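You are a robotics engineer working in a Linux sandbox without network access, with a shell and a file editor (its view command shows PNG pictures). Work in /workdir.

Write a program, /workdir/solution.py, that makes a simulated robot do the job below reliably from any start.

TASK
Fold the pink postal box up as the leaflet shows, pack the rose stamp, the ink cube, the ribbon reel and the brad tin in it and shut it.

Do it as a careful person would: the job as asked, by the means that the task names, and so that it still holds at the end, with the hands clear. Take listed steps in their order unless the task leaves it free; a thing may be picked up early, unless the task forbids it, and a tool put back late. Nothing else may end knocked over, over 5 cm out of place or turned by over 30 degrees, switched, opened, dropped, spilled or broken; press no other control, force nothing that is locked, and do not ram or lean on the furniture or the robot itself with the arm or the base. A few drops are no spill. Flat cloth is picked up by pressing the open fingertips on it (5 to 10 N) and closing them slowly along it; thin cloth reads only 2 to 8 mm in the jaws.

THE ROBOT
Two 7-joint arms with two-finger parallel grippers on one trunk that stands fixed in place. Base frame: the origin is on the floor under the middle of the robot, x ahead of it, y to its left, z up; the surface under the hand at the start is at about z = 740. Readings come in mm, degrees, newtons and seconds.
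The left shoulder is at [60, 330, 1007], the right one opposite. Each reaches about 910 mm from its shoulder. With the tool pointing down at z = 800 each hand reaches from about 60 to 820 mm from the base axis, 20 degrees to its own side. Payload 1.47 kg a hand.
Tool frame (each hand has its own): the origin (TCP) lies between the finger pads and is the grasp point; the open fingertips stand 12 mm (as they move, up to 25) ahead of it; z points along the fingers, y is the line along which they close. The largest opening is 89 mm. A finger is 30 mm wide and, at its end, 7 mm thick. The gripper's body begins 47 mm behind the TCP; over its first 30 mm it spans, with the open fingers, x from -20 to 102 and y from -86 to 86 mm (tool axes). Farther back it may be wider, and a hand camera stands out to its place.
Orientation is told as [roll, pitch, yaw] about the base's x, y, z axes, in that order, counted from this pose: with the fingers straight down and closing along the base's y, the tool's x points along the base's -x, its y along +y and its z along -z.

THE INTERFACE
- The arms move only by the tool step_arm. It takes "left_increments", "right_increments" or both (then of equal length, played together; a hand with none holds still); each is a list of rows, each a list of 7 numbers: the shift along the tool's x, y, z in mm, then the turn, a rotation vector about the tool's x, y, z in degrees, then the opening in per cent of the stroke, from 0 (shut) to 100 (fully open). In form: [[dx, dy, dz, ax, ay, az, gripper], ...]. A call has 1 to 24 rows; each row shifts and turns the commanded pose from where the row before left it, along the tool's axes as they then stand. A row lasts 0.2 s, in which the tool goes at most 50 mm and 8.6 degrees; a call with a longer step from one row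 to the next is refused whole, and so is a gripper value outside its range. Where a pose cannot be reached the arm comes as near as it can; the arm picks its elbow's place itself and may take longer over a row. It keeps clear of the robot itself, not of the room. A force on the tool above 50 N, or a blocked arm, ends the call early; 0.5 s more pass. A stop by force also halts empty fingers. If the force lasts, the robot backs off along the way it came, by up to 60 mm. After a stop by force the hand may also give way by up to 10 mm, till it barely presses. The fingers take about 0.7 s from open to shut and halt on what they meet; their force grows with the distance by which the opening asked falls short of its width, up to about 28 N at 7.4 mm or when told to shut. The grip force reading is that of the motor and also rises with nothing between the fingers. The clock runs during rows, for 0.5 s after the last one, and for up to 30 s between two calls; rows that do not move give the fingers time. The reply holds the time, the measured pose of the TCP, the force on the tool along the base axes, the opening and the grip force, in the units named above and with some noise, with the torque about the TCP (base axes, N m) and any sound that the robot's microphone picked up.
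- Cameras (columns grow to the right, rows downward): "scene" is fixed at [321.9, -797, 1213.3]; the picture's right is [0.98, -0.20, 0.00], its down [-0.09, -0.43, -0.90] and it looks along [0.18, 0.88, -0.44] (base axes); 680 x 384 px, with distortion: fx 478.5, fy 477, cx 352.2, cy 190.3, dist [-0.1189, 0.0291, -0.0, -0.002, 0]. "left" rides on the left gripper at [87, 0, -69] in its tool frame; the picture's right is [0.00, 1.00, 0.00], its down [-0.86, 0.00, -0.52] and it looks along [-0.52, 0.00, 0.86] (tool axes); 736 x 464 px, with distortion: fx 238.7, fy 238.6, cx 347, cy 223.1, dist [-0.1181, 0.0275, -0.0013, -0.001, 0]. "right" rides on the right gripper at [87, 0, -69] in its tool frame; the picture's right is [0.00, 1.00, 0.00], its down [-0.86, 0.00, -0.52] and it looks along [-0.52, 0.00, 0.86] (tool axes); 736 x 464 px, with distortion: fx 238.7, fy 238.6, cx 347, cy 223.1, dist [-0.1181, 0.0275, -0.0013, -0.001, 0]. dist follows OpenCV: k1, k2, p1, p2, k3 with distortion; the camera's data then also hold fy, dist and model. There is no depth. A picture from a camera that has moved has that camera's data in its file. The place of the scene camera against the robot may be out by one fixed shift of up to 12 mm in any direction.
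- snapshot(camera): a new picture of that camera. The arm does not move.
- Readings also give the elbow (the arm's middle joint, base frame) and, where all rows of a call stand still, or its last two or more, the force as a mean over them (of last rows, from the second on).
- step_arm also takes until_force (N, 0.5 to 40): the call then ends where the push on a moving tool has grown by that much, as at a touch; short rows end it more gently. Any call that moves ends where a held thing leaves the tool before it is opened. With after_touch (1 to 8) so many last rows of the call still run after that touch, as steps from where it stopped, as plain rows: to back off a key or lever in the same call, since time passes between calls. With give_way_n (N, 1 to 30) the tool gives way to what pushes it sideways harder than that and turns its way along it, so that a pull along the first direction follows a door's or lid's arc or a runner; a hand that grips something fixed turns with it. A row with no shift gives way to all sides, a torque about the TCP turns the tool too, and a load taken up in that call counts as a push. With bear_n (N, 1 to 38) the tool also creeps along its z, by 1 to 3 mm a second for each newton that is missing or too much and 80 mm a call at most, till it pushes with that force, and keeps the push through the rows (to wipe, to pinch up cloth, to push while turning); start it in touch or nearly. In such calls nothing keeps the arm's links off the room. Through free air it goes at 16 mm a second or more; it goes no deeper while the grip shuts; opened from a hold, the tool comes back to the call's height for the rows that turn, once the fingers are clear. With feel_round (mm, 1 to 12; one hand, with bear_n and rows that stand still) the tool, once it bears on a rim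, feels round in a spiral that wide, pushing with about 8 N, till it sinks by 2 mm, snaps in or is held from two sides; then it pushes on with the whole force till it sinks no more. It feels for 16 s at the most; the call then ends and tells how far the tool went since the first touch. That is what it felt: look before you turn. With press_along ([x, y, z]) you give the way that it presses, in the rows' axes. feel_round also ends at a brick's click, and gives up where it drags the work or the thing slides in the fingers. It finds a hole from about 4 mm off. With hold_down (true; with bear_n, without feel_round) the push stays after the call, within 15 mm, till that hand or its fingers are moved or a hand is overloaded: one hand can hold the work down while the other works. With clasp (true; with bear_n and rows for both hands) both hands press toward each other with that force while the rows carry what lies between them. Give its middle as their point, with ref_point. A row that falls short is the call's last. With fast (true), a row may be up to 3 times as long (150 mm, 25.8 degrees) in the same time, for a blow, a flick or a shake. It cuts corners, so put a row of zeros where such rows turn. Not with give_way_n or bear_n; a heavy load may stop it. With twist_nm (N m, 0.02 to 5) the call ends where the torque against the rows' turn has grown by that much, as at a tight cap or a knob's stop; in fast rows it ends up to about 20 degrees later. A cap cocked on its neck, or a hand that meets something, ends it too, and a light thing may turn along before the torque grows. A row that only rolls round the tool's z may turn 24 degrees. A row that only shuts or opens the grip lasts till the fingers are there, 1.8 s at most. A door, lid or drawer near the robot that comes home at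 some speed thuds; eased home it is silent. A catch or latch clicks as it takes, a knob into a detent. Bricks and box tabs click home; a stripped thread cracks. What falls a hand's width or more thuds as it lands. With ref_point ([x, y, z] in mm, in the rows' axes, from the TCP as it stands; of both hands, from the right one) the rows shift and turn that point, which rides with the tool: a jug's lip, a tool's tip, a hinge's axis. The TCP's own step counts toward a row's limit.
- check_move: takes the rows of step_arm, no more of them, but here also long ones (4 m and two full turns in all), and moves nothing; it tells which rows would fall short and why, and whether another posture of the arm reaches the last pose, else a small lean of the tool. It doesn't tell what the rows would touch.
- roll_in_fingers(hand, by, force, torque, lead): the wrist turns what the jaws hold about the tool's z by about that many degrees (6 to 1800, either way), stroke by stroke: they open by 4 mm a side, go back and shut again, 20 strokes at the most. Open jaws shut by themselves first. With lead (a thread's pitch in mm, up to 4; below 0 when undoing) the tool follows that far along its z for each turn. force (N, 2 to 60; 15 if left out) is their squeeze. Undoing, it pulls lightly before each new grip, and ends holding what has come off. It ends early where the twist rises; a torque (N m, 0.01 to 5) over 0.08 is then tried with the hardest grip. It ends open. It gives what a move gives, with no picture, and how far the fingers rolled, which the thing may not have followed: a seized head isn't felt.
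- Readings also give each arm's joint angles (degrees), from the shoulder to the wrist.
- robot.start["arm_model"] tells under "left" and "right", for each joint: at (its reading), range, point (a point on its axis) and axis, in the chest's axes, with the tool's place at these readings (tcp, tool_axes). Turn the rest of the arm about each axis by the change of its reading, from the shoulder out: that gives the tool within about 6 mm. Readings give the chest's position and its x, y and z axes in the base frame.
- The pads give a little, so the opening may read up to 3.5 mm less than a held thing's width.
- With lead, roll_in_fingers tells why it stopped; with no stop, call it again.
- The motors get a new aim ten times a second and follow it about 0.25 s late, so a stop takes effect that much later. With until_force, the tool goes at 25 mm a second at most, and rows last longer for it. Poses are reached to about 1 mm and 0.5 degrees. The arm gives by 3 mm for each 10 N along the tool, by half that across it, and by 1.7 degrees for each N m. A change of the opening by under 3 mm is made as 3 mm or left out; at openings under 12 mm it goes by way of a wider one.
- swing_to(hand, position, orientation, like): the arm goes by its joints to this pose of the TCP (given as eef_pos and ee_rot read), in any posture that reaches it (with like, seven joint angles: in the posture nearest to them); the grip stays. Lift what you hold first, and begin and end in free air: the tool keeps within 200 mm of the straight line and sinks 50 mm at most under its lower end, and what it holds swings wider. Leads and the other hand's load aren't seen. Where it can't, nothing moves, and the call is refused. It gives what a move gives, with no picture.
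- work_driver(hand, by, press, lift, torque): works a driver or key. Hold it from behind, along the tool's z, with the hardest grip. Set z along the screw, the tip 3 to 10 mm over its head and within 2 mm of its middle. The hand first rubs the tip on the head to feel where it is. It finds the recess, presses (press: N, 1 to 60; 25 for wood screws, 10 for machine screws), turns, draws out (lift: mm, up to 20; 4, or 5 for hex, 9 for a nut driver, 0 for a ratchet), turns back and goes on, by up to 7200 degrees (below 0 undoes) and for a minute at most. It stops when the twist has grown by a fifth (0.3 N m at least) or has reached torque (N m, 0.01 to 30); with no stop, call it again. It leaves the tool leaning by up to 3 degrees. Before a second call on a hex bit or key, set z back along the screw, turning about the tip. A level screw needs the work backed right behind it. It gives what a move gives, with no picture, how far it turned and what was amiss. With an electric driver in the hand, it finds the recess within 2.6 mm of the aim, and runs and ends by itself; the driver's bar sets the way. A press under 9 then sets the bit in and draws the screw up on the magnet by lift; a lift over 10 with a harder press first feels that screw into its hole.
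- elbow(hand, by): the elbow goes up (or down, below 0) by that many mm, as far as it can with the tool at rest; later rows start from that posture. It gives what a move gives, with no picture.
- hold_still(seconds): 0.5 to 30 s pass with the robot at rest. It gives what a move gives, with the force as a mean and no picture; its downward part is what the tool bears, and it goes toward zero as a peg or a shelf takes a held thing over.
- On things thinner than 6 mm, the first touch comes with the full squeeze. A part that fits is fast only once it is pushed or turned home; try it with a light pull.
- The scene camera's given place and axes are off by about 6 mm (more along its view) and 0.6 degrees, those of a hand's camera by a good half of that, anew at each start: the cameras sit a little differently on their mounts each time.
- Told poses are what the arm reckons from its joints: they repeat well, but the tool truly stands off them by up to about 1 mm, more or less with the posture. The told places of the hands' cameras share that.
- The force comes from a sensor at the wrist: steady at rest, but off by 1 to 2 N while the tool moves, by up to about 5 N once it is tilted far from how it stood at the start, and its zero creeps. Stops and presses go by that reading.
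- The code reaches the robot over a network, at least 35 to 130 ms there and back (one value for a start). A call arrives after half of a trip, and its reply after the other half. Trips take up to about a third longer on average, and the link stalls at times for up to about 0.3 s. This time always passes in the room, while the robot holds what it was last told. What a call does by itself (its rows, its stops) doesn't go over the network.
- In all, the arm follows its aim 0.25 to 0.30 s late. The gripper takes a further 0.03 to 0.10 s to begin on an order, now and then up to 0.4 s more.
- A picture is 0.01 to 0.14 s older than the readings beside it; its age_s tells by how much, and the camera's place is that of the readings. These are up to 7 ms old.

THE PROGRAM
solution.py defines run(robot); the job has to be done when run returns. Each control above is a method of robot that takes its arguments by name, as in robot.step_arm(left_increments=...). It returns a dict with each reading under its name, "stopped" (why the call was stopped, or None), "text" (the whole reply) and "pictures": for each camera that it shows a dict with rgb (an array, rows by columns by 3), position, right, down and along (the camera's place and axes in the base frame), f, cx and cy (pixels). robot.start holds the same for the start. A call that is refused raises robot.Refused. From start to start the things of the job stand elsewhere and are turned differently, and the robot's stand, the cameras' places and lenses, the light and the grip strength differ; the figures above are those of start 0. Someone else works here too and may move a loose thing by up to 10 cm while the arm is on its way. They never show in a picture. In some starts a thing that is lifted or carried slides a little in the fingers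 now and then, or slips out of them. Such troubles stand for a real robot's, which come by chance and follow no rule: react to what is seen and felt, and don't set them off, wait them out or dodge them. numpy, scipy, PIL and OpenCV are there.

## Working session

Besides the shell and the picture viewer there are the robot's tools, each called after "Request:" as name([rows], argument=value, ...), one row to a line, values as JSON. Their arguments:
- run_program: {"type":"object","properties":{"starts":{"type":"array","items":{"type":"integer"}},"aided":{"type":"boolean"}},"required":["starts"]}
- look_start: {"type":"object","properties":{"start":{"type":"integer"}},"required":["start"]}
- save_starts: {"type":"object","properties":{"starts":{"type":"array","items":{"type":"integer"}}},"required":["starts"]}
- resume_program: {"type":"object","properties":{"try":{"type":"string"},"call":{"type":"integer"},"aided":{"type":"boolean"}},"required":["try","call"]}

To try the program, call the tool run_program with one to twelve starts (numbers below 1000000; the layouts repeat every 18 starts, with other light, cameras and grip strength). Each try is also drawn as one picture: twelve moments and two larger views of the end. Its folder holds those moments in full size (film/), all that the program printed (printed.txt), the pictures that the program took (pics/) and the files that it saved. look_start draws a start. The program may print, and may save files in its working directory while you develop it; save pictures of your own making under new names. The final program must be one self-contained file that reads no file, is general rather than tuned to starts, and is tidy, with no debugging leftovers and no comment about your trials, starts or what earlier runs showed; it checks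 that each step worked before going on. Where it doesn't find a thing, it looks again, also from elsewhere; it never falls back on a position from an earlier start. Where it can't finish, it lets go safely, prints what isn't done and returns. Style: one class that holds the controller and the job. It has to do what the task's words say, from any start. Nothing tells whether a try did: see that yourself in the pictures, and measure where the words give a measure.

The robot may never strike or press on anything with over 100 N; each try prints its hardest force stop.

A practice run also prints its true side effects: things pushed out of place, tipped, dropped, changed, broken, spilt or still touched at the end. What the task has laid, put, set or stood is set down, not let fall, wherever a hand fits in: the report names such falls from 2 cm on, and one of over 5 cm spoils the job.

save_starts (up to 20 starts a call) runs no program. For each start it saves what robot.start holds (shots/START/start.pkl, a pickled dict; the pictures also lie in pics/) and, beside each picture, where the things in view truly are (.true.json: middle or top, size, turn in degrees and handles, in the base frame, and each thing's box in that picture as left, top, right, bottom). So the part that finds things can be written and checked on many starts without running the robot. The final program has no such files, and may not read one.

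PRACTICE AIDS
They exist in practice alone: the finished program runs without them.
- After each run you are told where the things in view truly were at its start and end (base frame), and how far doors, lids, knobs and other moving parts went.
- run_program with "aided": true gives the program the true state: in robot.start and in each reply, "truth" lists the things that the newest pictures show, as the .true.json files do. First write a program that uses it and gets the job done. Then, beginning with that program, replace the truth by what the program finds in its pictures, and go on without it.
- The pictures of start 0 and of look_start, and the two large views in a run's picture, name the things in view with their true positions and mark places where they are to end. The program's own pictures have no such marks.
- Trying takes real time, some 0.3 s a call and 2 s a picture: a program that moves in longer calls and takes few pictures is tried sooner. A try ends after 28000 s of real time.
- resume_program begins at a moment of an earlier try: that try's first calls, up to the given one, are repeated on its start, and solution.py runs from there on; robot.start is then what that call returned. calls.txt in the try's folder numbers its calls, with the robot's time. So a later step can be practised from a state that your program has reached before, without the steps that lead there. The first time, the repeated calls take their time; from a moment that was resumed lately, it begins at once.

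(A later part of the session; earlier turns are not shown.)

```bash
cd /workdir; sed -n '/== fold the near/,$p' runs/061_start2/log.txt | cut -c1-220 | head -40; echo; sed -n '/== fold the near/,/== draw/p' runs/061_start9/log.txt | cut -c1-200
```

```text
== fold the near side wall call 18
19 t26 travel:364<park:373 F[-53.9 2. 189.2][-0.1 -0.2 0. ]g0 K[280.3 -421.3 264.3][-0.1 -0.1 0.1]g0 |  513.0 88.0 -49.0 t0  
20 t27 travel:365<park:373 F[-54. 2. 189.2][-0.1 -0.2 -0.1]g0 K[280.3 -420.9 264.4][0.2 -0.2 0.4]g0 |  513.0 88.0 -49.0 t0  
21 t30 travel:364<hold_floor:970 F[16. 24.9 74.9][0.6 -0.1 0.1]g0 K[280. -421. 264.5][-0.3 -0. -0.7]g0 |  513.0 88.0 -49.0 t0  
22 t31 travel:365<hold_floor:970 F[16. 24.8 75.4][0.2 -0.1 0.1]g0 K[280. -421. 264.5][-0.2 0.1 -0.3]g0 |  513.0 88.0 -49.0 t0  
  LOOK 24 cover 0.98 cpu 0.1 place [513.8  88.1 -48.9] err [0.8 0.1 0.1]  
25 t32 hold_floor:972<fold_side:1071 F[15. 25.6 13.6][-0.3 -0. 0.2]g0 K[279.4 -421.3 264.5][-0.3 -0.2 -0.3]g0 |  513.0 88.0 -49.0 t0  
26 t34 hold_floor:974<fold_side:1071 F[15. 26. 5.8][-0.1 -0.1 0.9]g0 K[279.4 -421.3 264.5][-0.2 -0.1 -0.4]g0 |  513.0 88.0 -49.0 t0  STOP stopped in row 4 (left hand): the force on the tool changed by as much as was aske
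27 t35 hold_floor:976<fold_side:1071 F[15.2 25.9 5.1][3. -0.6 19. ]g0 K[279.3 -421.6 264.5][-0.2 -0.2 -0.5]g0 |  513.0 88.0 -49.0 t0  
28 t36 hold_floor:976<fold_side:1071 F[15.2 25.9 4.9][1. -0.2 28.3]g0 K[279.2 -421.7 264.6][-0.2 0.2 -0.4]g0 |  513.0 88.0 -49.0 t0  
29 t37 hold_floor:976<fold_side:1071 F[15.1 25.9 5. ][0.1 -0.8 30.3]g0 K[279.2 -421.8 264.6][-0.3 -0. -0.3]g0 |  513.0 88.0 -49.0 t0  
30 t40 travel:364<fold_side:1072 F[15.2 25.9 5. ][0.1 -1. 30.5]g0 K[-117.8 -61.8 88.3][-0.2 0.1 -0.3]g0 |  513.0 88.0 -49.0 t0  
  SNAG the right hand fell short of its aim
  BACKOFF
31 t41 withdraw:379<back_off:1341 F[15.2 25.9 5. ][-0.1 -0.9 30.5]g0 K[-117.7 -61.7 90.6][-0.1 -0.2 -0.3]g0 |  513.0 88.0 -49.0 t0  
  BACKOFF
32 t42 withdraw:379<back_off:1341 F[15.1 25.9 5. ][-0.1 -0.7 30.4]g0 K[-117.7 -61.7 90.5][-0.1 -0.2 -0.2]g0 |  513.0 88.0 -49.0 t0  
  BACKOFF
33 t43 withdraw:379<back_off:1341 F[15.1 25.9 5. ][-0. -0.8 30.4]g0 K[-117.7 -61.7 90.5][-0.2 0.1 -0.2]g0 |  513.0 88.0 -49.0 t0  
  BACKOFF
34 t44 withdraw:379<back_off:1341 F[15.1 25.9 5. ][-0.1 -0.7 30.3]g0 K[-117.7 -61.7 90.5][-0.1 0.1 -0.3]g0 |  513.0 88.0 -49.0 t0  
  BACKOFF
35 t44 withdraw:379<back_off:1341 F[15.1 25.9 5. ][-0.1 -0.7 30.4]g0 K[-117.7 -61.7 90.5][-0.3 -0. -0.5]g0 |  513.0 88.0 -49.0 t0  

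== fold the near side wall call 18
19 t25 travel:364<park:373 F[-160.5 320.9 189.4][-0.2 -0.1 0.2]g0 K[-94.8 -214.4 266.2][-0. -0.2 0.2]g0 |  536.0 -225.0 -18.0 t0  
20 t26 travel:365<park:373 F[-160.6 321.2 189.3][-0.1 -0.1 0.3]g0 K[-94.9 -214.4 266. ][-0.1 -0.1 0.2]g0 |  536.0 -225.0 -18.0 t0  
21 t29 travel:364<hold_floor:970 F[15.5 25.3 75.2][0.4 -1.5 0.5]g0 K[-95. -214.6 266.1][0.1 0. 0.3]g0 |  536.0 -225.0 -18.0 t0  
22 t30 travel:365<hold_floor:970 F[15.4 25.3 75.3][0.9 -1.4 0.2]g0 K[-94.9 -214.6 266. ][-0. 0.1 0.2]g0 |  536.0 -225.0 -18.0 t0  
  LOOK 24 cover 0.98 cpu 0.1 place [ 535.4 -225.4  -17.7] err [-0.6 -0.4  0.3]  
25 t31 hold_floor:972<fold_side:1071 F[15.3 25. 13.8][-0.4 0.1 0.2]g0 K[-94.9 -213.9 266.1][-0. 0.1 0.1]g0 |  536.0 -225.0 -18.0 t0  
26 t33 hold_floor:974<fold_side:1071 F[16.2 25.1 5.8][-0.1 0.5 0.9]g0 K[-94.9 -213.9 266.1][-0.1 0.2 0.1]g0 |  536.0 -226.0 -18.0 t0  STOP stopped in row 5 (left hand): the force on the tool changed b
27 t34 hold_floor:976<fold_side:1071 F[15.3 25.3 5.2][3.9 -3.5 21.2]g0 K[-95.1 -213.9 266.2][-0.1 0.1 0. ]g0 |  536.0 -226.0 -18.0 t0  
28 t35 hold_floor:976<fold_side:1071 F[15.3 25.3 5.1][2.4 -2.4 27.1]g0 K[-95.2 -213.9 266.3][-0. 0.1 0.1]g0 |  536.0 -226.0 -18.0 t0  
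29 t36 hold_floor:976<fold_side:1071 F[15.3 25.3 5.1][1.4 -1.1 28.9]g0 K[-95.2 -213.9 266.3][-0. 0.1 0. ]g0 |  536.0 -226.0 -18.0 t0  
30 t39 travel:364<fold_side:1072 F[15.3 25.3 5.1][1.8 -1.2 28.8]g0 K[-145.2 -35.5 75.2][-0. 0.1 -0.1]g0 |  536.0 -226.0 -18.0 t0  
31 t40 travel:365<fold_side:1072 F[15.3 25.3 5.1][1.6 -1.1 28.5]g0 K[-144.9 -35.7 75.4][0.1 0.1 -0.1]g0 |  536.0 -226.0 -18.0 t0  
  LOOK 33 cover 0.96 cpu 0.4 place [ 536.3 -225.   -17.8] err [0.3 1.  0.2] N1(+1) 
34 t42 lift_edge:1026<fold_side:1076 F[14.6 24.7 5.1][2.5 -1.8 28.3]g0 K[-144.1 -35. 26.4][0.1 0. 0. ]g0 |  536.0 -226.0 -18.0 t0  
35 t43 lower:306<lift_edge:1027 F[14.6 24.7 5.1][1.6 -1.2 29.1]g0 K[-144.7 -35.2 3.1][0. -0.1 0. ]g0 |  536.0 -226.0 -18.0 t0  
36 t44 settle:300<lift_edge:1028 F[14.6 24.7 5.1][1.6 -1.2 28.6]g0 K[-144.3 -35. 3.3][-0.2 -0.2 0.1]g0 |  536.0 -226.0 -18.0 t0  
37 t45 lift_edge:1031<fold_side:1076 F[14.6 24.7 5.1][1.6 -1. 28.8]g0 K[-144.6 -34.9 0.5][-0. 0.1 -0.1]g0 |  536.0 -226.0 -18.0 t0  
38 t46 lift_edge:1031<fold_side:1076 F[14.6 24.7 5.1][1.6 -1.2 28.6]g0 K[-144.9 -34.4 -0.2][-0.8 -1. 4.1]g0 |  536.0 -226.0 -18.0 t0  
39 t47 lift_edge:1035<fold_side:1076 F[14.6 24.7 5.1][1.5 -1.3 28.7]g0 K[-142.9 -34.4 0.3][-0. 0.1 -0.3]g0 |  536.0 -226.0 -18.0 t0  
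40 t48 lift_edge:1038<fold_side:1076 F[14.6 24.8 5.1][1.5 -1.1 28.9]g0 K[-138.8 -35.4 -0.1][-1.2 -0.9 0.8]g0 |  536.0 -226.0 -18.0 t0  
41 t49 lift_edge:1038<fold_side:1076 F[14.6 24.8 5.1][1.6 -1.3 28.7]g0 K[-138.5 -35.3 -0.2][-4.3 -0.9 0.4]g0 |  536.0 -226.0 -18.0 t0  
42 t50 lift_edge:1047<fold_side:1076 F[14.7 24.8 5.1][4.3 0. 30.2]g0 K[-137.5 -35.7 -0.1][-12.1 -1.2 0.1]g0 |  536.0 -226.0 -18.0 t0  
43 t51 lift_edge:1050<fold_side:1076 F[14.9 24.8 5.1][6.8 -0.2 30.3]g0 K[-127.1 -36.3 29.3][-10.8 -1.9 2.6]g0 | N35 536.0 -226.0 -17.0 t0  
44 t52 lift_edge:1051<fold_side:1076 F[15. 24.8 5.1][-0.6 -0.5 29.3]g0 K[-145.6 -34.7 7.9][0.4 0.2 0.1]g0 | N12 536.0 -226.0 -17.0 t0  
45 t55 fold_side:1078<logged:1471 F[17.5 26.5 4.9][4. 0. 28.]g0 K[-121. -50. 31.5][-8.6 -3.4 3.8]g0 | N51 541.0 -226.0 -16.0 t0  
46 t57 fold_side:1083<logged:1471 F[17.6 26.5 4.9][4.6 -0.1 27.3]g0 K[-52.1 -47.6 21.1][-7.6 -0.5 19.5]g0 | N144 Nbe-18 Nfe-18 541.0 -226.0 -16.0 t0  
47 t63 wait:291<fold_side:1084 F[17.4 26.6 4.9][4.2 -0.1 27.8]g0 K[-50.5 -47.2 19.1][-3.2 0.4 13.5]g0 | N148 Nbe-33 Nfe-33 541.0 -226.0 -16.0 t0  
48 t65 fold_side:1085<logged:1471 F[17.4 26.6 4.9][3. 0.7 28.4]g0 K[-112.1 -47.8 75.6][0. 0. -0.1]g0 | N86 Nbe-14 Nfe-14 541.0 -226.0 -16.0 t0  
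  LOOK 50 cover 0.94 cpu 0.9 place [ 541.7 -226.2  -15.8] err [ 0.7 -0.2  0.2] N86(+0) Nbe-14(-0) Nfe-28(-14) 
  OVERRIDE near front ear
  RESULT ok
== draw the blank within reach call 50
== fold the near back ear call 167
168 t243 travel:364<fold_ear:1110 F[-16. 23.7 5.1][-2.3 0.7 30.3]g0 K[-120.4 -100.7 74.6][0.1 0. 0.2]g0 | N85 Nbe-14 Nfe-14 F81 Fbe89 Ffe-14 441.0 18.0 -2.0 t0  
169 t244 travel:365<fold_ear:1110 F[-16. 23.7 5.1][-2.1 0.8 30.3]g0 K[-120.1 -100.7 74.6][-0.1 -0. 0.1]g0 | N85 Nbe-14 Nfe-14 F81 Fbe89 Ffe-14 441.0 18.0 -2.0 t0  
170 t245 fold_ear:1111<logged:1471 F[-16. 23.7 5.1][-2.4 0.5 30.6]g0 K[-120.5 -100.1 55.7][0.1 -0.1 0. ]g0 | N85 Nbe-14 Nfe-14 F81 Fbe89 Ffe-14 441.0 18.0 -2.0 t0  
171 t247 lower:306<fold_ear:1112 F[-16. 23.7 5.1][-2.6 0.4 30.4]g0 K[-119.9 -99.6 27.5][-0.1 -0.2 0.1]g0 | N85 Nbe-14 Nfe-14 F81 Ffe-14 441.0 18.0 -2.0 t0  
172 t250 fold_ear:1113<logged:1471 F[-14.7 24.2 5.1][-0.6 0.9 29.7]g0 K[-52.2 -52.3 19.9][0.5 -0.5 0.1]g0 | N80 Nbe157 Nfe-14 F81 Fbe89 Ffe-14 443.0 19.0 -1.0 t0  
173 t254 wait:291<fold_ear:1115 F[-14.7 24.2 5.1][-0.6 1.2 29.7]g0 K[-52.6 -52.2 19.9][0.5 -0.2 0.4]g0 | N79 Nbe157 Nfe-14 F81 Fbe89 Ffe-14 443.0 19.0 -1.0 t0  
174 t257 fold_ear:1119<logged:1471 F[-14.7 24.1 5.1][-0.4 0.9 29.5]g0 K[-59.7 -109.9 75.8][-0.1 -0. -0.3]g0 | N79 Nbe91 Nfe-14 F81 Fbe89 Ffe-14 443.0 19.0 -1.0 t0  
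  LOOK 176 cover 0.91 cpu 0.4 place [444.2  19.9  -0.6] err [1.2 0.9 0.4] N79(-0) Nbe91(+0) Nfe-14(-0) F80(-1) Fbe89(+0) Ffe-12(+1) 
  RESULT ok
== fold the far front ear call 176
177 t259 withdraw:379<let_go:1001 F[-20. 90.8 66.8][-0.2 -0.2 0. ]g0 K[-63.3 -108.9 75.6][0. 0. -0.1]g0 | N79 Nbe91 Nfe-14 Fbe89 Ffe-14 441.0 27.0 0.0 t0  
  SNAG the left hand fell short of its aim
  BACKOFF
178 t260 withdraw:379<back_off:1341 F[-19.8 91.2 68. ][-0.2 -0.1 -0.3]g0 K[-63.6 -116.2 120.2][0. -0.1 -0.1]g0 | N79 Nbe91 Nfe-14 F81 Ffe-14 441.0 27.0 0.0 t0  
179 t262 withdraw:379<back_off:1341 F[-19.4 120. 101.8][0.2 -0.1 0.1]g0 K[-63.8 -116.1 119.9][0. -0.1 -0.1]g0 | N79 Nbe91 Nfe-14 Fbe89 Ffe-14 441.0 27.0 0.0 t0  
180 t267 travel:364<park:373 F[-64. 358.9 251.5][-0.5 1.2 0.3]g0 K[-63.8 -116. 119.9][-0.1 -0. 0.1]g0 | N79 Nbe91 Nfe-14 F81 Fbe89 441.0 27.0 0.0 t0  
181 t268 travel:364<park:373 F[-68.2 379.6 264.9][-0.6 1.2 0. ]g0 K[-63.7 -116.2 119.9][-0.1 -0.1 -0.1]g0 | N79 Nbe91 Nfe-14 F81 Fbe89 441.0 27.0 0.0 t0  
182 t269 travel:365<park:373 F[-68.4 379.4 264.7][-0.5 1.1 0.1]g0 K[-63.6 -116.3 119.9][0.1 -0.2 0. ]g0 | N79 Nbe91 Nfe-14 F81 Fbe89 441.0 27.0 0.0 t0  
183 t275 travel:364<park:373 F[-68.4 379.5 264.7][0.4 0.1 0. ]g0 K[-60.7 -407.1 260.5][0.1 0. 0. ]g0 | Nfe-14 441.0 27.0 0.0 t0  
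184 t276 travel:364<park:373 F[-68.3 379.4 264.8][0.5 0.3 -0.1]g0 K[-60.7 -420.3 266.2][0.1 -0.1 -0.2]g0 | Nfe-14 441.0 27.0 0.0 t0  
185 t277 travel:365<park:373 F[-68.3 379.4 264.8][0.4 0. 0.2]g0 K[-60.7 -420.3 266.2][0.1 -0.1 -0.2]g0 | Nfe-14 441.0 27.0 0.0 t0  
186 t281 travel:364<view_from:723 F[25.3 169.7 269.8][0.2 0.1 0. ]g0 K[29.1 -210.6 269.4][-0.2 -0.2 0.2]g0 | Nbe91 Nfe-14 Fbe89 Ffe-14 441.0 27.0 0.0 t0  
187 t281 travel:365<view_from:723 F[25.2 169.9 269.7][0.4 0.2 -0.3]g0 K[29. -210.6 269.3][-0.2 -0.1 0.1]g0 | Nbe91 Nfe-14 Fbe89 Ffe-14 441.0 27.0 0.0 t0  
190 t285 travel:364<view_from:723 F[144.3 132.1 269.5][-0.4 -0.3 0.3]g0 K[147. -167.9 268.9][-0. 0.3 -0.2]g0 | Nbe91 F81 Fbe89 Ffe-14 441.0 27.0 0.0 t0  
191 t286 travel:365<view_from:723 F[144.4 132.2 269.6][-0.2 0.2 0.4]g0 K[147. -167.7 268.6][-0. 0.1 0. ]g0 | Nbe91 F81 Fbe89 Ffe-14 441.0 27.0 0.0 t0  
  SPOT 193 rose stamp [589. 219. 162.] [589.0, 220.0, 750.0] -15.0 tilt 0
  SPOT 193 ink cube [700.  33.  27.] [700.0, 32.0, 750.0] 23.0 tilt 0
  SPOT 193 ribbon reel [652. 159.   0.] [650.0, 159.0, 750.0] 144.0 tilt 0
  SPOT 193 brad tin [ 763. -321.    0.] [767.0, -320.0, 750.0] 82.0 tilt 0
  LOOK 193 cover 0.85 cpu 3.7 place [440.7  27.3  -0.2] err [-0.3  0.3 -0.2] N79 Nbe90(-1) Nfe-14(+0) F81(-0) Fbe88(-1) Ffe-14(+0) 
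194 t296 travel:364<hold_floor:970 F[148.9 123.8 269.5][0.1 -0.3 -0.1]g0 K[11.3 -49.4 95.5][0.2 0.3 0.3]g0 | N79 Nbe91 F81 Fbe89 Ffe-14 441.0 27.0 0.0 t0  
195 t297 travel:364<hold_floor:970 F[148.7 123.9 269.5][0.1 -0.2 -0.3]g0 K[-0.5 -39.2 76.1][-0.1 0.1 0.2]g0 | N79 Nbe91 Nfe-14 F81 Fbe89 Ffe-14 441.0 27.0 0.0 t0  
196 t298 travel:365<hold_floor:970 F[148.8 123.9 269.6][0.1 -0.4 -0.4]g0 K[-0.2 -39.3 76.3][-0.1 0.1 0.2]g0 | N79 Nbe91 Nfe-14 F81 Fbe89 Ffe-14 441.0 27.0 0.0 t0  
  LOOK 198 cover 0.96 cpu 0.1 place [441.6  27.8  -0.3] err [ 0.6  0.8 -0.3] N79(+0) Nbe90(-0) Nfe-14(-0) F78(-3) Fbe89(-0) Ffe-13(+1) 
199 t300 hold_floor:972<fold_ear:1108 F[147.7 123.3 269.6][0.3 0.1 -0.5]g0 K[0.7 -40.1 13.6][-0.1 0.1 -0.1]g0 | N79 Nbe91 Nfe-14 F81 Fbe89 Ffe-14 441.0 27.0 0.0 t0  
200 t301 hold_floor:974<fold_ear:1108 F[147.7 123.4 269.6][0.1 -0.2 -0.4]g0 K[-0.2 -40.1 6.5][0. -0.2 0.9]g0 | N79 Nbe91 F81 Fbe89 Ffe-14 441.0 27.0 0.0 t0  STOP stopped in row 4 (right hand): the for
201 t302 hold_floor:976<fold_ear:1108 F[147.5 123.5 269.7][0.1 -0.1 -0.3]g0 K[-0.1 -40. 5.8][1.8 4.9 18.3]g0 | N79 Nbe91 F81 Fbe89 Ffe-14 441.0 27.0 0.0 t0  
202 t303 hold_floor:976<fold_ear:1108 F[147.4 123.5 269.7][0.1 -0.1 -0.3]g0 K[-0.1 -40.1 5.8][1.7 4.1 27.1]g0 | N79 Nbe91 F81 Fbe89 Ffe-14 441.0 27.0 0.0 t0  
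203 t304 hold_floor:976<fold_ear:1108 F[147.4 123.5 269.7][0.1 -0.4 -0.2]g0 K[-0.1 -40.1 5.8][1.7 3.9 27.1]g0 | N79 Nbe91 F81 Fbe89 Ffe-14 441.0 27.0 0.0 t0  
204 t309 travel:364<fold_ear:1110 F[120.7 102.7 91.2][0.2 -0.7 -0.2]g0 K[-0.3 -40.2 5.8][1.9 3.7 27. ]g0 | N79 Nbe91 F81 Fbe89 Ffe-14 441.0 27.0 0.0 t0  
205 t310 travel:364<fold_ear:1110 F[119.4 101.6 75.9][0.5 -0.8 -0.3]g0 K[-0.3 -40.2 5.7][1. 0.9 28. ]g0 | N79 Nbe91 F81 Fbe89 Ffe-14 441.0 27.0 0.0 t0  
   LIMIT left [-150.9, -20.6, 168.7, 113.6, 19.1, 44.7, -175.1]
206 t311 travel:365<fold_ear:1110 F[119.2 101.2 75.8][0.2 -0.8 -0.3]g0 K[-0.2 -40.2 5.7][0.8 0.6 28.2]g0 | N79 Nbe91 F81 Fbe89 Ffe-14 441.0 27.0 0.0 t0  
   LIMIT left [-150.9, -20.7, 168.7, 113.6, 19.2, 44.7, -175.1]
207 t312 fold_ear:1111<logged:1471 F[120.3 100.6 55.5][0.2 0.4 1. ]g0 K[-0.2 -40.2 5.7][0.4 0.4 28.7]g0 | N79 Nbe91 F81 Fbe89 Ffe-14 441.0 27.0 0.0 t0  
   LIMIT left [-155.2, -22.5, 173.6, 114.5, 18.4, 41.1, -175.2]
208 t314 lower:306<fold_ear:1112 F[120.2 99.8 27.6][-0.2 -0.1 0.1]g0 K[-0.2 -40.2 5.7][0.9 1. 28.2]g0 | N79 Nbe91 F81 Fbe89 Ffe-14 441.0 27.0 0.0 t0  
   LIMIT left [-156.5, -25.9, 175.3, 114.5, 18.6, 38.0, -175.5]
209 t315 fold_ear:1113<logged:1471 F[92.7 116.9 25.5][0.6 0. -0.1]g0 K[-0.2 -40.2 5.7][0.7 0.8 28. ]g0 | N79 Nbe91 F88 Fbe89 Ffe9 441.0 27.0 0.0 t0  
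   LIMIT left [-155.2, -21.4, 173.9, 122.1, 18.7, 34.9, -176.0]
  SNAG the left hand fell short of its aim
  BACKOFF
210 t317 withdraw:379<back_off:1341 F[92.5 117.1 25.5][0.2 0.1 0. ]g0 K[-4.3 -74.1 22.5][0.1 0.3 0. ]g0 | N79 Nbe90 F87 Fbe89 Ffe2 436.0 13.0 0.0 t0  
   LIMIT left [-155.3, -21.3, 173.9, 122.2, 18.8, 35.0, -176.1]
  BACKOFF
211 t318 withdraw:379<back_off:1341 F[92.5 117. 25.5][0. -0.2 0.1]g0 K[-3.9 -103.2 57.6][0.2 0.2 -0.2]g0 | N79 Nbe90 F86 Fbe89 Ffe2 436.0 13.0 0.0 t0  
   LIMIT left [-155.2, -21.3, 173.9, 122.2, 18.8, 35.0, -176.1]
212 t320 withdraw:379<back_off:1341 F[92.1 123.1 70.3][0.3 0. -0.2]g0 K[-3.4 -103.2 57.2][0.1 0.2 -0.3]g0 | N79 Nbe90 F86 Fbe89 Ffe2 435.0 13.0 1.0 t0  
   LIMIT left [-153.5, -15.6, 170.9, 121.7, 16.7, 41.1, -174.6]
213 t325 travel:364<park:373 F[-52. 351.5 250.1][0.2 0.7 0.1]g0 K[-3.4 -103.2 57.2][-0.1 0.2 -0.2]g0 | N79 Nbe90 F86 Fbe89 435.0 13.0 1.0 t0  
214 t326 travel:364<park:373 F[-63.7 371.6 265.3][-0.2 0.1 -0.2]g0 K[-3.5 -103.1 57.2][0.1 0.1 -0.1]g0 | N79 Nbe90 F86 Fbe89 435.0 13.0 1.0 t0  
215 t327 travel:365<park:373 F[-63.6 371.4 265.2][0.3 0.3 0. ]g0 K[-3.4 -103.1 57.1][0. 0. -0.1]g0 | N79 Nbe90 F86 Fbe89 435.0 13.0 1.0 t0  
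216 t332 travel:364<park:373 F[-63.9 371.5 265.3][-0.5 0.2 0.4]g0 K[-54. -402.2 250.8][0.3 0.3 -0.1]g0 |  435.0 13.0 1.0 t0  
217 t333 travel:364<park:373 F[-63.8 371.4 265.3][-0.5 0.1 0.2]g0 K[-58. -428.1 265.9][0.2 -0.1 -0.2]g0 |  435.0 13.0 1.0 t0  
218 t334 travel:365<park:373 F[-63.8 371.4 265.3][-0.5 -0.2 -0.1]g0 K[-58.1 -428. 265.8][0.2 0. -0.1]g0 |  435.0 13.0 1.0 t0  
219 t338 travel:364<view_from:723 F[26.7 162. 269.2][-0.4 0.3 0. ]g0 K[29.4 -218.5 269.3][-0. 0.1 0. ]g0 | Nbe90 Nfe-14 Fbe89 Ffe2 435.0 13.0 1.0 t0  
220 t338 travel:365<view_from:723 F[26.5 162.1 269.1][-0.5 0.2 0. ]g0 K[29. -218.3 269.3][0. 0. -0.1]g0 | Nbe90 Nfe-14 Fbe89 Ffe2 435.0 13.0 1.0 t0  
223 t342 travel:364<view_from:723 F[147.7 122.8 269.1][-0.1 -0.4 -0.4]g0 K[149.6 -175.8 269. ][0. -0.1 0.2]g0 | Nbe90 F86 Fbe89 Ffe2 435.0 13.0 1.0 t0  
224 t343 travel:365<view_from:723 F[147.4 122.8 269.1][0.3 -0.2 -0.1]g0 K[149.6 -175.8 269.1][-0.2 -0. 0.2]g0 | Nbe90 F86 Fbe89 Ffe2 435.0 13.0 1.0 t0  
  SPOT 226 rose stamp [589. 219. 162.] [589.0, 220.0, 750.0] -15.0 tilt 0
  SPOT 226 ink cube [700.  33.  27.] [700.0, 32.0, 750.0] 23.0 tilt 0
  SPOT 226 ribbon reel [652. 159.   0.] [650.0, 159.0, 750.0] 144.0 tilt 0
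< truncated lines 131-250 >
...6.0 150.0 t9  
319 t507 withdraw:379<back_off:1341 F[-22.7 50.1 113.3][0.8 -0.5 -4. ]g88 K[256.3 607.3 310.2][-0.3 0.2 0. ]g0 | fw52 wt16 iw82 N86 Nbe90 Nfe87 F86 Fbe88 Ffe87 614.0 208.0 151.0 t8  
320 t510 travel:364<park:373 F[243.9 -192. 264. ][0.1 -0.8 -3.7]g0 K[256.2 607.4 310.1][0. 0.1 0. ]g0 | F86 Fbe88 Ffe87 614.0 208.0 151.0 t8  
321 t511 travel:365<park:373 F[243.9 -191.6 264.3][0.6 -0.6 -3.7]g0 K[256.5 607.9 310. ][0. 0.1 0. ]g0 | F86 Fbe88 Ffe87 614.0 208.0 151.0 t8  
322 t512 travel:364<park:373 F[244.1 -191.7 264.3][-0. -0.2 0.2]g0 K[256.6 607.3 264.7][-0.1 0.1 0.1]g0 | F86 Fbe88 Ffe87 614.0 208.0 151.0 t8  
323 t513 travel:365<park:373 F[244. -191.7 264.3][-0. -0.4 -0.1]g0 K[256.4 607.4 265.1][-0.1 0.1 0.1]g0 | F86 Fbe88 Ffe87 614.0 208.0 151.0 t8  
324 t516 travel:364<view_from:723 F[156.7 19.3 269.7][-0. -0.5 0.1]g0 K[163.1 399.1 269.2][0.1 -0.1 0. ]g0 | fw52 wt16 iw82 N86 Nbe90 Nfe87 F86 Fbe88 Ffe87 614.0 208.0 151.0 t8  
325 t517 travel:365<view_from:723 F[156.6 19.6 269.7][-0.2 -0.3 0.2]g0 K[163. 399.3 269.2][-0.1 0. 0. ]g0 | fw52 wt16 iw82 N86 Nbe90 Nfe87 F86 Fbe88 Ffe87 614.0 208.0 151.0 t8  
328 t521 travel:364<view_from:723 F[37.7 62. 269.7][0.1 -0.1 0. ]g0 K[42.1 361.6 267.9][0. 0. -0.1]g0 | fw52 wt16 iw82 N86 Nbe90 Nfe87 F86 Fbe88 Ffe87 614.0 208.0 151.0 t8  
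329 t522 travel:365<view_from:723 F[37.8 62. 269.8][0.3 -0. 0. ]g0 K[42.2 361.7 268.1][0.1 -0. 0. ]g0 | fw52 wt16 iw82 N86 Nbe90 Nfe87 F86 Fbe88 Ffe87 614.0 208.0 151.0 t8  
  SPOT 331 rose stamp None [589.0, 220.0, 750.0] -15.0 tilt 0
  SPOT 331 ink cube [637. -81.  18.] [636.0, -80.0, 750.0] 16.0 tilt 0
  SPOT 331 ribbon reel None [637.0, 174.0, 750.0] 134.0 tilt 0
  SPOT 331 brad tin [ 763. -321.    0.] [767.0, -320.0, 750.0] 82.0 tilt 0
332 t525 travel:364<view_from:723 F[147.2 79.2 189.5][-0.2 0. 0.7]g0 K[152. 339.1 190.3][0. 0. -0.2]g0 | fw52 wt16 iw82 N86 Nbe90 Nfe87 F86 Fbe88 Ffe87 614.0 208.0 151.0 t8  
333 t526 travel:365<view_from:723 F[146.5 79.8 189.2][-0.1 -0.1 0.1]g0 K[152. 339.2 190.3][0. 0. -0.1]g0 | fw52 wt16 iw82 N86 Nbe90 Nfe87 F86 Fbe88 Ffe87 614.0 208.0 151.0 t8  
336 t528 travel:364<view_from:723 F[84.3 -140.2 269.2][-0.1 -0.2 0.2]g0 K[95.8 560.6 269.8][-0. -0.1 0.4]g0 | Nbe90 F86 Fbe88 Ffe87 614.0 208.0 151.0 t8  
337 t529 travel:365<view_from:723 F[84.4 -140. 269.1][0. 0. 0.]g0 K[95.9 560.2 269.7][-0. -0.1 0.3]g0 | Nbe90 F86 Fbe88 Ffe87 614.0 208.0 151.0 t8  
340 t532 travel:364<view_from:723 F[202.9 -171. 298.5][-0.2 0.2 0. ]g0 K[216.6 587.9 299.8][0. 0.2 -0.4]g0 | iw82 F86 Fbe88 Ffe87 614.0 208.0 151.0 t8  
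341 t533 travel:365<view_from:723 F[202.8 -171. 298.5][-0.3 -0.1 -0.2]g0 K[216.4 587.9 299.8][0. 0.3 -0.2]g0 | iw82 F86 Fbe88 Ffe87 614.0 208.0 151.0 t8  
344 t536 travel:364<view_from:723 F[286.8 17.1 298.8][0.2 -0. 0.2]g0 K[294. 397.1 299.4][-0. -0.1 -0.1]g0 | fw52 wt16 iw82 N86 Nfe87 F86 Fbe88 Ffe87 614.0 208.0 151.0 t8  
345 t536 travel:365<view_from:723 F[286.6 16.9 298.9][0.2 0.3 0. ]g0 K[293.7 397.4 299.5][-0.1 -0.2 0. ]g0 | fw52 wt16 iw82 N86 Nfe87 F86 Fbe88 Ffe87 614.0 208.0 151.0 t8  
  SPOT 347 rose stamp [439. 600.  90.] [589.0, 220.0, 750.0] -15.0 tilt 0
  SPOT 347 ink cube [637. -81.  18.] [636.0, -80.0, 750.0] 16.0 tilt 0
  SPOT 347 ribbon reel None [637.0, 174.0, 750.0] 134.0 tilt 0
  SPOT 347 brad tin [ 766. -318.    0.] [767.0, -320.0, 750.0] 82.0 tilt 0
  LOOK 347 cover 0.83 cpu 28.4 place [ 612.4  209.9 -209.1] err [  -1.6    1.9 -360.1] N65(-21) Nbe1(-88) Nfe90(+3) F77(-9) Fbe79(-9) Ffe33(-54) fw52(-0) iw77(-5) 
  OVERRIDE place
  OVERRIDE inner
  OVERRIDE near
  OVERRIDE near back ear
  OVERRIDE far
  OVERRIDE far back ear
  OVERRIDE far front ear
348 t570 travel:364<park:373 F[231.1 148.6 298.8][0.1 -0.3 0. ]g0 K[-90.3 644.8 266.4][0.1 0. 0.2]g0 | fw52 wt16 iw82 N86 Nfe87 F86 Fbe88 Ffe87 614.0 208.0 151.0 t8  
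349 t571 travel:365<park:373 F[231.1 148.6 298.8][-0.1 -0.3 0.2]g0 K[-90.3 645. 266.1][0. 0.1 0.1]g0 | fw52 wt16 iw82 N86 Nfe87 F86 Fbe88 Ffe87 614.0 208.0 151.0 t8  
350 t574 travel:364<aim_at:881 F[-55.5 22.6 71. ][-0.9 0.1 0. ]g70 K[-90.4 645. 266.2][-0.1 -0. 0. ]g0 | fw52 wt16 iw82 N86 Nbe90 Nfe87 F86 Fbe88 Ffe87 614.0 208.0 151.0 t8  
351 t574 travel:365<aim_at:881 F[-55.1 22.6 70.7][-0.8 0.1 0.1]g70 K[-90.4 645. 266.2][-0.1 -0. 0.1]g0 | fw52 wt16 iw82 N86 Nbe90 Nfe87 F86 Fbe88 Ffe87 614.0 208.0 151.0 t8  
  SPOT 352 ribbon reel None [637.0, 174.0, 750.0] 134.0 tilt 0
  BACKOFF
353 t576 withdraw:379<back_off:1341 F[-55. 22.7 70.7][0. 0.1 0.2]g70 K[-90.5 644.9 311. ][0. -0.2 0. ]g0 | fw52 wt16 iw82 N86 Nbe90 Nfe87 F86 Fbe88 Ffe87 614.0 208.0 151.0 t8  
354 t577 grip:295<back_off:1340 F[-52. 20.9 75.5][-0.1 0. 0. ]g88 K[-90.6 644.9 310.8][0.1 -0. -0.1]g0 | fw52 wt16 iw82 N86 Nbe90 Nfe87 F86 Fbe88 Ffe87 614.0 208.0 151.0 t8  
355 t578 withdraw:379<back_off:1341 F[-28.7 8.3 112.1][0.1 0.2 -0.1]g88 K[-90.6 645.1 310.8][-0. -0.1 0. ]g0 | fw52 wt16 iw82 N86 Nbe90 Nfe87 F86 Fbe88 Ffe87 614.0 208.0 151.0 t8  
356 t581 travel:364<park:373 F[297.3 -55.3 265.8][0.6 -0.6 0.1]g0 K[-90.4 645.2 310.9][0. 0. 0.]g0 | iw82 F86 Fbe88 Ffe87 614.0 208.0 151.0 t8  
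357 t582 travel:365<park:373 F[297.3 -55.4 265.8][0.6 -0.5 0.2]g0 K[-90.4 645.2 310.9][-0.1 -0. 0.1]g0 | iw82 F86 Fbe88 Ffe87 614.0 208.0 151.0 t8  
358 t584 travel:364<park:373 F[297.3 -55.4 265.8][0. -0.2 -0.1]g0 K[-89.4 645.2 264.6][0.1 -0. 0.1]g0 | iw82 F86 Fbe88 Ffe87 614.0 208.0 151.0 t8  
359 t584 travel:365<park:373 F[297.3 -55.4 265.8][-0. -0.1 0. ]g0 K[-89.6 645.4 264.9][-0. -0.1 0.1]g0 | iw82 F86 Fbe88 Ffe87 614.0 208.0 151.0 t8  
360 t588 travel:364<view_from:723 F[116.7 84.5 269.9][-0.1 -0.5 0.3]g0 K[-68. 417.4 270.5][-0. -0.1 0.1]g0 | fw52 wt16 iw82 N86 Nbe90 Nfe87 F86 Fbe88 Ffe87 614.0 208.0 151.0 t8  
361 t589 travel:365<view_from:723 F[116.7 84.6 269.9][-0. 0.1 0.2]g0 K[-68. 417.7 270.4][0. 0.1 0. ]g0 | fw52 wt16 iw82 N86 Nbe90 Nfe87 F86 Fbe88 Ffe87 614.0 208.0 151.0 t8  
364 t592 travel:364<view_from:723 F[-7.4 62.8 268.5][0.3 0.1 -0.1]g0 K[-151.9 324.4 269.2][-0. -0.1 0. ]g0 | fw52 wt16 iw82 N86 Nbe90 Nfe87 F86 Fbe88 Ffe87 614.0 208.0 151.0 t8  
365 t593 travel:365<view_from:723 F[-7.3 62.7 268.5][0.1 -0. -0.2]g0 K[-151.9 324.6 269.1][0. -0.1 0. ]g0 | fw52 wt16 iw82 N86 Nbe90 Nfe87 F86 Fbe88 Ffe87 614.0 208.0 151.0 t8  
  SPOT 367 rose stamp None [589.0, 220.0, 750.0] -15.0 tilt 0
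  SPOT 367 ink cube [634. -81.  18.] [636.0, -80.0, 750.0] 16.0 tilt 0
  SPOT 367 ribbon reel None [637.0, 174.0, 750.0] 134.0 tilt 0
  SPOT 367 brad tin [ 763. -318.    0.] [767.0, -320.0, 750.0] 82.0 tilt 0
368 t596 travel:364<view_from:723 F[79.5 133.6 189.3][-0.4 -0.1 0. ]g0 K[-47. 361.4 190.1][-0.3 0.1 0. ]g0 | fw52 wt16 iw82 N86 Nbe90 Nfe87 F86 Fbe88 Ffe87 614.0 208.0 151.0 t8  
369 t597 travel:365<view_from:723 F[79.2 133.4 189.4][0. -0.1 0.1]g0 K[-47.1 360.8 190.1][-0.1 -0. -0.1]g0 | fw52 wt16 iw82 N86 Nbe90 Nfe87 F86 Fbe88 Ffe87 614.0 208.0 151.0 t8  
372 t600 travel:364<view_from:723 F[133.4 -88.8 270.1][0.1 0.2 0. ]g0 K[-204.8 524.7 270.4][-0. 0.1 -0.1]g0 | Nbe90 F86 Fbe88 Ffe87 614.0 208.0 151.0 t8  
373 t600 travel:365<view_from:723 F[133.5 -88.7 270. ][-0.1 -0. 0. ]g0 K[-204.7 524.5 270.2][-0. 0.1 -0.1]g0 | Nbe90 F86 Fbe88 Ffe87 614.0 208.0 151.0 t8  
376 t604 travel:364<view_from:723 F[253.2 -56.8 300. ][0. 0.1 -0.2]g0 K[-115.1 607.6 300. ][-0. -0.1 -0.1]g0 | iw82 F86 Fbe88 Ffe87 614.0 208.0 151.0 t8  
377 t605 travel:365<view_from:723 F[253. -56.6 300.2][0.1 0.2 0. ]g0 K[-115.2 607.6 299.9][0. -0.1 0.1]g0 | iw82 F86 Fbe88 Ffe87 614.0 208.0 151.0 t8  
380 t607 travel:364<view_from:723 F[231.6 148.9 299.5][-0.5 0.1 0. ]g0 K[47. 481.1 299.3][-0.1 0. 0.1]g0 | fw52 wt16 iw82 N86 Nfe87 F86 Fbe88 Ffe87 614.0 208.0 151.0 t8  
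381 t608 travel:365<view_from:723 F[231.6 148.3 299.5][-0.3 -0.2 -0.1]g0 K[46.3 481.2 299.5][-0.1 -0. 0.1]g0 | fw52 wt16 iw82 N86 Nfe87 F86 Fbe88 Ffe87 614.0 208.0 151.0 t8  
  SPOT 383 rose stamp [439. 600.  90.] [589.0, 220.0, 750.0] -15.0 tilt 0
  SPOT 383 ink cube [634. -81.  18.] [636.0, -80.0, 750.0] 16.0 tilt 0
  SPOT 383 ribbon reel None [637.0, 174.0, 750.0] 134.0 tilt 0
  SPOT 383 brad tin [ 766. -318.    0.] [767.0, -320.0, 750.0] 82.0 tilt 0
  LOOK 383 cover 0.82 cpu 13.4 place [612.9 211.2 150.5] err [-1.1  3.2 -0.5] N62(-24) Nbe92(+2) Nfe90(+3) F77(-10) Fbe55(-33) Ffe86(-1) fw53(+1) iw55(-27) 
  OVERRIDE place
  OVERRIDE inner
  OVERRIDE near
  OVERRIDE far
  OVERRIDE far back ear
384 t629 travel:364<park:373 F[231.7 148.3 299.5][0.1 0. 0.2]g0 K[-90.2 645. 265.7][0.4 -0.3 0. ]g0 | fw52 wt16 iw82 N86 Nfe87 F86 Fbe88 Ffe87 614.0 208.0 151.0 t8  
385 t630 travel:365<park:373 F[231.7 148.3 299.5][0.1 0.2 -0.1]g0 K[-90.2 644.8 265.8][-0.1 -0.2 -0.1]g0 | fw52 wt16 iw82 N86 Nfe87 F86 Fbe88 Ffe87 614.0 208.0 151.0 t8  
386 t633 travel:364<aim_at:881 F[-55.1 24.7 70. ][-0.7 0.2 -0.1]g70 K[-90.3 644.9 265.8][0.1 0.2 0.1]g0 | fw52 wt16 iw82 N86 Nbe90 Nfe87 F86 Fbe88 Ffe87 614.0 208.0 151.0 t8  
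387 t634 travel:365<aim_at:881 F[-55. 25. 70.1][-0.6 0.2 -0.4]g70 K[-90.3 644.9 265.7][0.1 0.2 0.2]g0 | fw52 wt16 iw82 N86 Nbe90 Nfe87 F86 Fbe88 Ffe87 614.0 208.0 151.0 t8  
  SPOT 388 ribbon reel None [637.0, 174.0, 750.0] 134.0 tilt 0
  BACKOFF
389 t635 withdraw:379<back_off:1341 F[-55. 25. 70.1][0.1 0.2 -0.2]g70 K[-90.2 645.4 310.7][-0. 0.2 -0.1]g0 | fw52 wt16 iw82 N86 Nbe90 Nfe87 F86 Fbe88 Ffe87 614.0 208.0 151.0 t8  
390 t636 grip:295<back_off:1340 F[-51.9 23.3 74.9][0.2 0. 0.3]g88 K[-90.2 645.3 310.6][0.1 0.2 0. ]g0 | fw52 wt16 iw82 N86 Nbe90 Nfe87 F86 Fbe88 Ffe87 614.0 208.0 151.0 t8  
391 t638 withdraw:379<back_off:1341 F[-28.7 9.9 110.9][0.1 0.3 0.5]g88 K[-90.3 645.1 310.6][-0. 0.2 -0.1]g0 | fw52 wt16 iw82 N86 Nbe90 Nfe87 F86 Fbe88 Ffe87 614.0 208.0 151.0 t8  
392 t641 travel:364<park:373 F[298.2 -55.1 265.4][0.9 -0.2 0.4]g0 K[-90.1 645.2 310.7][0.3 0.1 0.2]g0 | iw82 F86 Fbe88 Ffe87 614.0 208.0 151.0 t8  
393 t641 travel:365<park:373 F[297.8 -55. 265.5][0.7 -0.3 0.4]g0 K[-90.2 645.2 310.6][0.1 0.2 0.1]g0 | iw82 F86 Fbe88 Ffe87 614.0 208.0 151.0 t8  
394 t643 travel:364<park:373 F[297.8 -54.8 265.5][0.2 0.1 0.4]g0 K[-89.8 644.9 265.5][0.3 0.3 0.1]g0 | iw82 F86 Fbe88 Ffe87 614.0 208.0 151.0 t8  
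395 t644 travel:365<park:373 F[297.8 -54.8 265.6][-0. 0.2 0.2]g0 K[-89.8 645.1 265.6][0.3 0.3 0. ]g0 | iw82 F86 Fbe88 Ffe87 614.0 208.0 151.0 t8  
396 t647 travel:364<view_from:723 F[116.5 86.2 269.7][0.1 -0.2 0.1]g0 K[-67.8 417.7 268.2][-0.2 -0.1 0. ]g0 | fw52 wt16 iw82 N86 Nbe90 Nfe87 F86 Fbe88 Ffe87 614.0 208.0 151.0 t8  
397 t648 travel:365<view_from:723 F[116.8 86.1 269.5][0.1 -0. 0.1]g0 K[-67.9 418.1 268.1][-0.1 -0.2 0. ]g0 | fw52 wt16 iw82 N86 Nbe90 Nfe87 F86 Fbe88 Ffe87 614.0 208.0 151.0 t8  
400 t651 travel:364<view_from:723 F[-7.6 61.8 269.1][-0. 0.1 0.3]g0 K[-152.5 324.9 269.5][0.1 0.2 -0.1]g0 | fw52 wt16 iw82 N86 Nbe90 Nfe87 F86 Fbe88 Ffe87 614.0 208.0 151.0 t8  
401 t652 travel:365<view_from:723 F[-7.3 62. 268.9][-0.2 -0.1 0.2]g0 K[-152.4 324.9 269.5][0. 0.4 0. ]g0 | fw52 wt16 iw82 N86 Nbe90 Nfe87 F86 Fbe88 Ffe87 614.0 208.0 151.0 t8  
  SPOT 403 rose stamp None [589.0, 220.0, 750.0] -15.0 tilt 0
  SPOT 403 ink cube [634. -81.  18.] [636.0, -80.0, 750.0] 16.0 tilt 0
  SPOT 403 ribbon reel None [637.0, 174.0, 750.0] 134.0 tilt 0
  SPOT 403 brad tin [ 766. -321.    0.] [767.0, -320.0, 750.0] 82.0 tilt 0
404 t655 travel:364<view_from:723 F[79.4 132.8 190. ][-0. 0.1 0. ]g0 K[-46.7 360.1 189.5][-0.3 -0.3 0.1]g0 | fw52 wt16 iw82 N86 Nbe90 Nfe87 F86 Fbe88 Ffe87 614.0 208.0 151.0 t8  
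405 t656 travel:365<view_from:723 F[79.3 133. 190. ][-0.1 0.2 -0.1]g0 K[-46.8 360. 189.5][-0.3 -0.3 0.1]g0 | fw52 wt16 iw82 N86 Nbe90 Nfe87 F86 Fbe88 Ffe87 614.0 208.0 151.0 t8  
408 t658 travel:364<view_from:723 F[134.6 -88.5 269.4][0.3 -0.1 -0.1]g0 K[-205.2 524.7 270.3][0.3 0.1 0. ]g0 | Nbe90 F86 Fbe88 Ffe87 614.0 208.0 151.0 t8  
409 t659 travel:365<view_from:723 F[134.5 -88.2 269.2][-0. 0.4 0.2]g0 K[-205. 524.6 269.9][0.2 0. -0.2]g0 | Nbe90 F86 Fbe88 Ffe87 614.0 208.0 151.0 t8  
412 t663 travel:364<view_from:723 F[253.1 -56.6 298.9][0. -0.2 -0.4]g0 K[-115.9 608.4 299.3][0. 0.1 0. ]g0 | iw82 F86 Fbe88 Ffe87 614.0 208.0 151.0 t8  
413 t664 travel:365<view_from:723 F[252.8 -56.7 298.8][-0.2 -0.2 -0.3]g0 K[-116. 608.3 299.2][-0. 0.1 -0.1]g0 | iw82 F86 Fbe88 Ffe87 614.0 208.0 151.0 t8  
416 t666 travel:364<view_from:723 F[232.1 149.6 299.1][0.1 -0. -0.2]g0 K[47.4 481.5 299.4][0.1 0. 0. ]g0 | fw52 wt16 iw82 N86 Nfe87 F86 Fbe88 Ffe87 614.0 208.0 151.0 t8  
417 t667 travel:365<view_from:723 F[231.9 149.1 299.3][0.1 -0.3 0. ]g0 K[47.1 481.5 299.6][0.1 -0. 0.2]g0 | fw52 wt16 iw82 N86 Nfe87 F86 Fbe88 Ffe87 614.0 208.0 151.0 t8  
  SPOT 419 rose stamp [439. 600.  90.] [589.0, 220.0, 750.0] -15.0 tilt 0
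  SPOT 419 ink cube [634. -81.  18.] [636.0, -80.0, 750.0] 16.0 tilt 0
  SPOT 419 ribbon reel None [637.0, 174.0, 750.0] 134.0 tilt 0
  SPOT 419 brad tin [ 766. -318.    0.] [767.0, -320.0, 750.0] 82.0 tilt 0
  LOOK 419 cover 0.82 cpu 13.0 place [613.  211.2 150.5] err [-1.   3.2 -0.5] N62(-24) Nbe92(+3) Nfe90(+3) F77(-10) Fbe85(-3) Ffe86(-1) fw53(+1) iw55(-26) 
  OVERRIDE place
  OVERRIDE inner
  OVERRIDE near
  OVERRIDE far
420 t687 travel:364<park:373 F[231.9 149. 299.2][0.1 0.3 -0.2]g0 K[-90.7 644.5 266.1][0.1 0. 0. ]g0 | fw52 wt16 iw82 N86 Nfe87 F86 Fbe88 Ffe87 614.0 208.0 151.0 t8  
421 t688 travel:365<park:373 F[231.9 149. 299.3][0.1 0.3 -0.1]g0 K[-90.5 644.4 266.1][0.1 0. 0. ]g0 | fw52 wt16 iw82 N86 Nfe87 F86 Fbe88 Ffe87 614.0 208.0 151.0 t8  
422 t691 travel:364<aim_at:881 F[-54.2 24.1 70.5][-0.3 0.7 0. ]g70 K[-90.7 644.4 266.2][-0.2 -0.1 -0.2]g0 | fw52 wt16 iw82 N86 Nbe90 Nfe87 F86 Fbe88 Ffe87 614.0 208.0 151.0 t8  
423 t691 travel:365<aim_at:881 F[-54.2 24.3 70.4][-0.6 0.6 -0.5]g70 K[-90.6 644.3 266.1][-0.3 -0.1 -0.1]g0 | fw52 wt16 iw82 N86 Nbe90 Nfe87 F86 Fbe88 Ffe87 614.0 208.0 151.0 t8  
  SPOT 424 ribbon reel None [637.0, 174.0, 750.0] 134.0 tilt 0
  BACKOFF
425 t693 withdraw:379<back_off:1341 F[-54.1 24.3 70.4][-0. -0.1 0.3]g70 K[-90.4 644.6 311.6][-0.3 0.1 -0.1]g0 | fw52 wt16 iw82 N86 Nbe90 Nfe87 F86 Fbe88 Ffe87 614.0 208.0 151.0 t8  
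426 t694 grip:295<back_off:1340 F[-51. 22.6 74.5][0.1 -0. 0.2]g88 K[-90.5 644.4 311.2][-0.2 0.1 0. ]g0 | fw52 wt16 iw82 N86 Nbe90 Nfe87 F86 Fbe88 Ffe87 614.0 208.0 151.0 t8  
427 t696 withdraw:379<back_off:1341 F[-29.2 9.2 111.1][0.3 0.1 0.2]g88 K[-90.5 644.4 311.3][-0.1 0.2 -0.1]g0 | fw52 wt16 iw82 N86 Nbe90 Nfe87 F86 Fbe88 Ffe87 614.0 208.0 151.0 t8  
428 t698 travel:364<park:373 F[296.4 -54.4 266.9][0.7 -0.5 0.6]g0 K[-90.4 644.3 311.2][-0.2 -0.2 -0.1]g0 | iw82 F86 Fbe88 Ffe87 614.0 208.0 151.0 t8  
429 t699 travel:365<park:373 F[296.2 -54.5 267. ][0.8 -0.4 0.6]g0 K[-90.4 644.3 311.3][-0.1 -0. -0.1]g0 | iw82 F86 Fbe88 Ffe87 614.0 208.0 151.0 t8  
430 t701 travel:364<park:373 F[296.3 -54.4 267. ][-0.2 -0.1 0. ]g0 K[-89.8 645.6 265.2][-0.2 -0. 0.4]g0 | iw82 F86 Fbe88 Ffe87 614.0 208.0 151.0 t8  
431 t701 travel:365<park:373 F[296.2 -54.4 267. ][0. -0.1 -0.1]g0 K[-89.6 645.6 265.2][-0.1 -0. 0.1]g0 | iw82 F86 Fbe88 Ffe87 614.0 208.0 151.0 t8  
```

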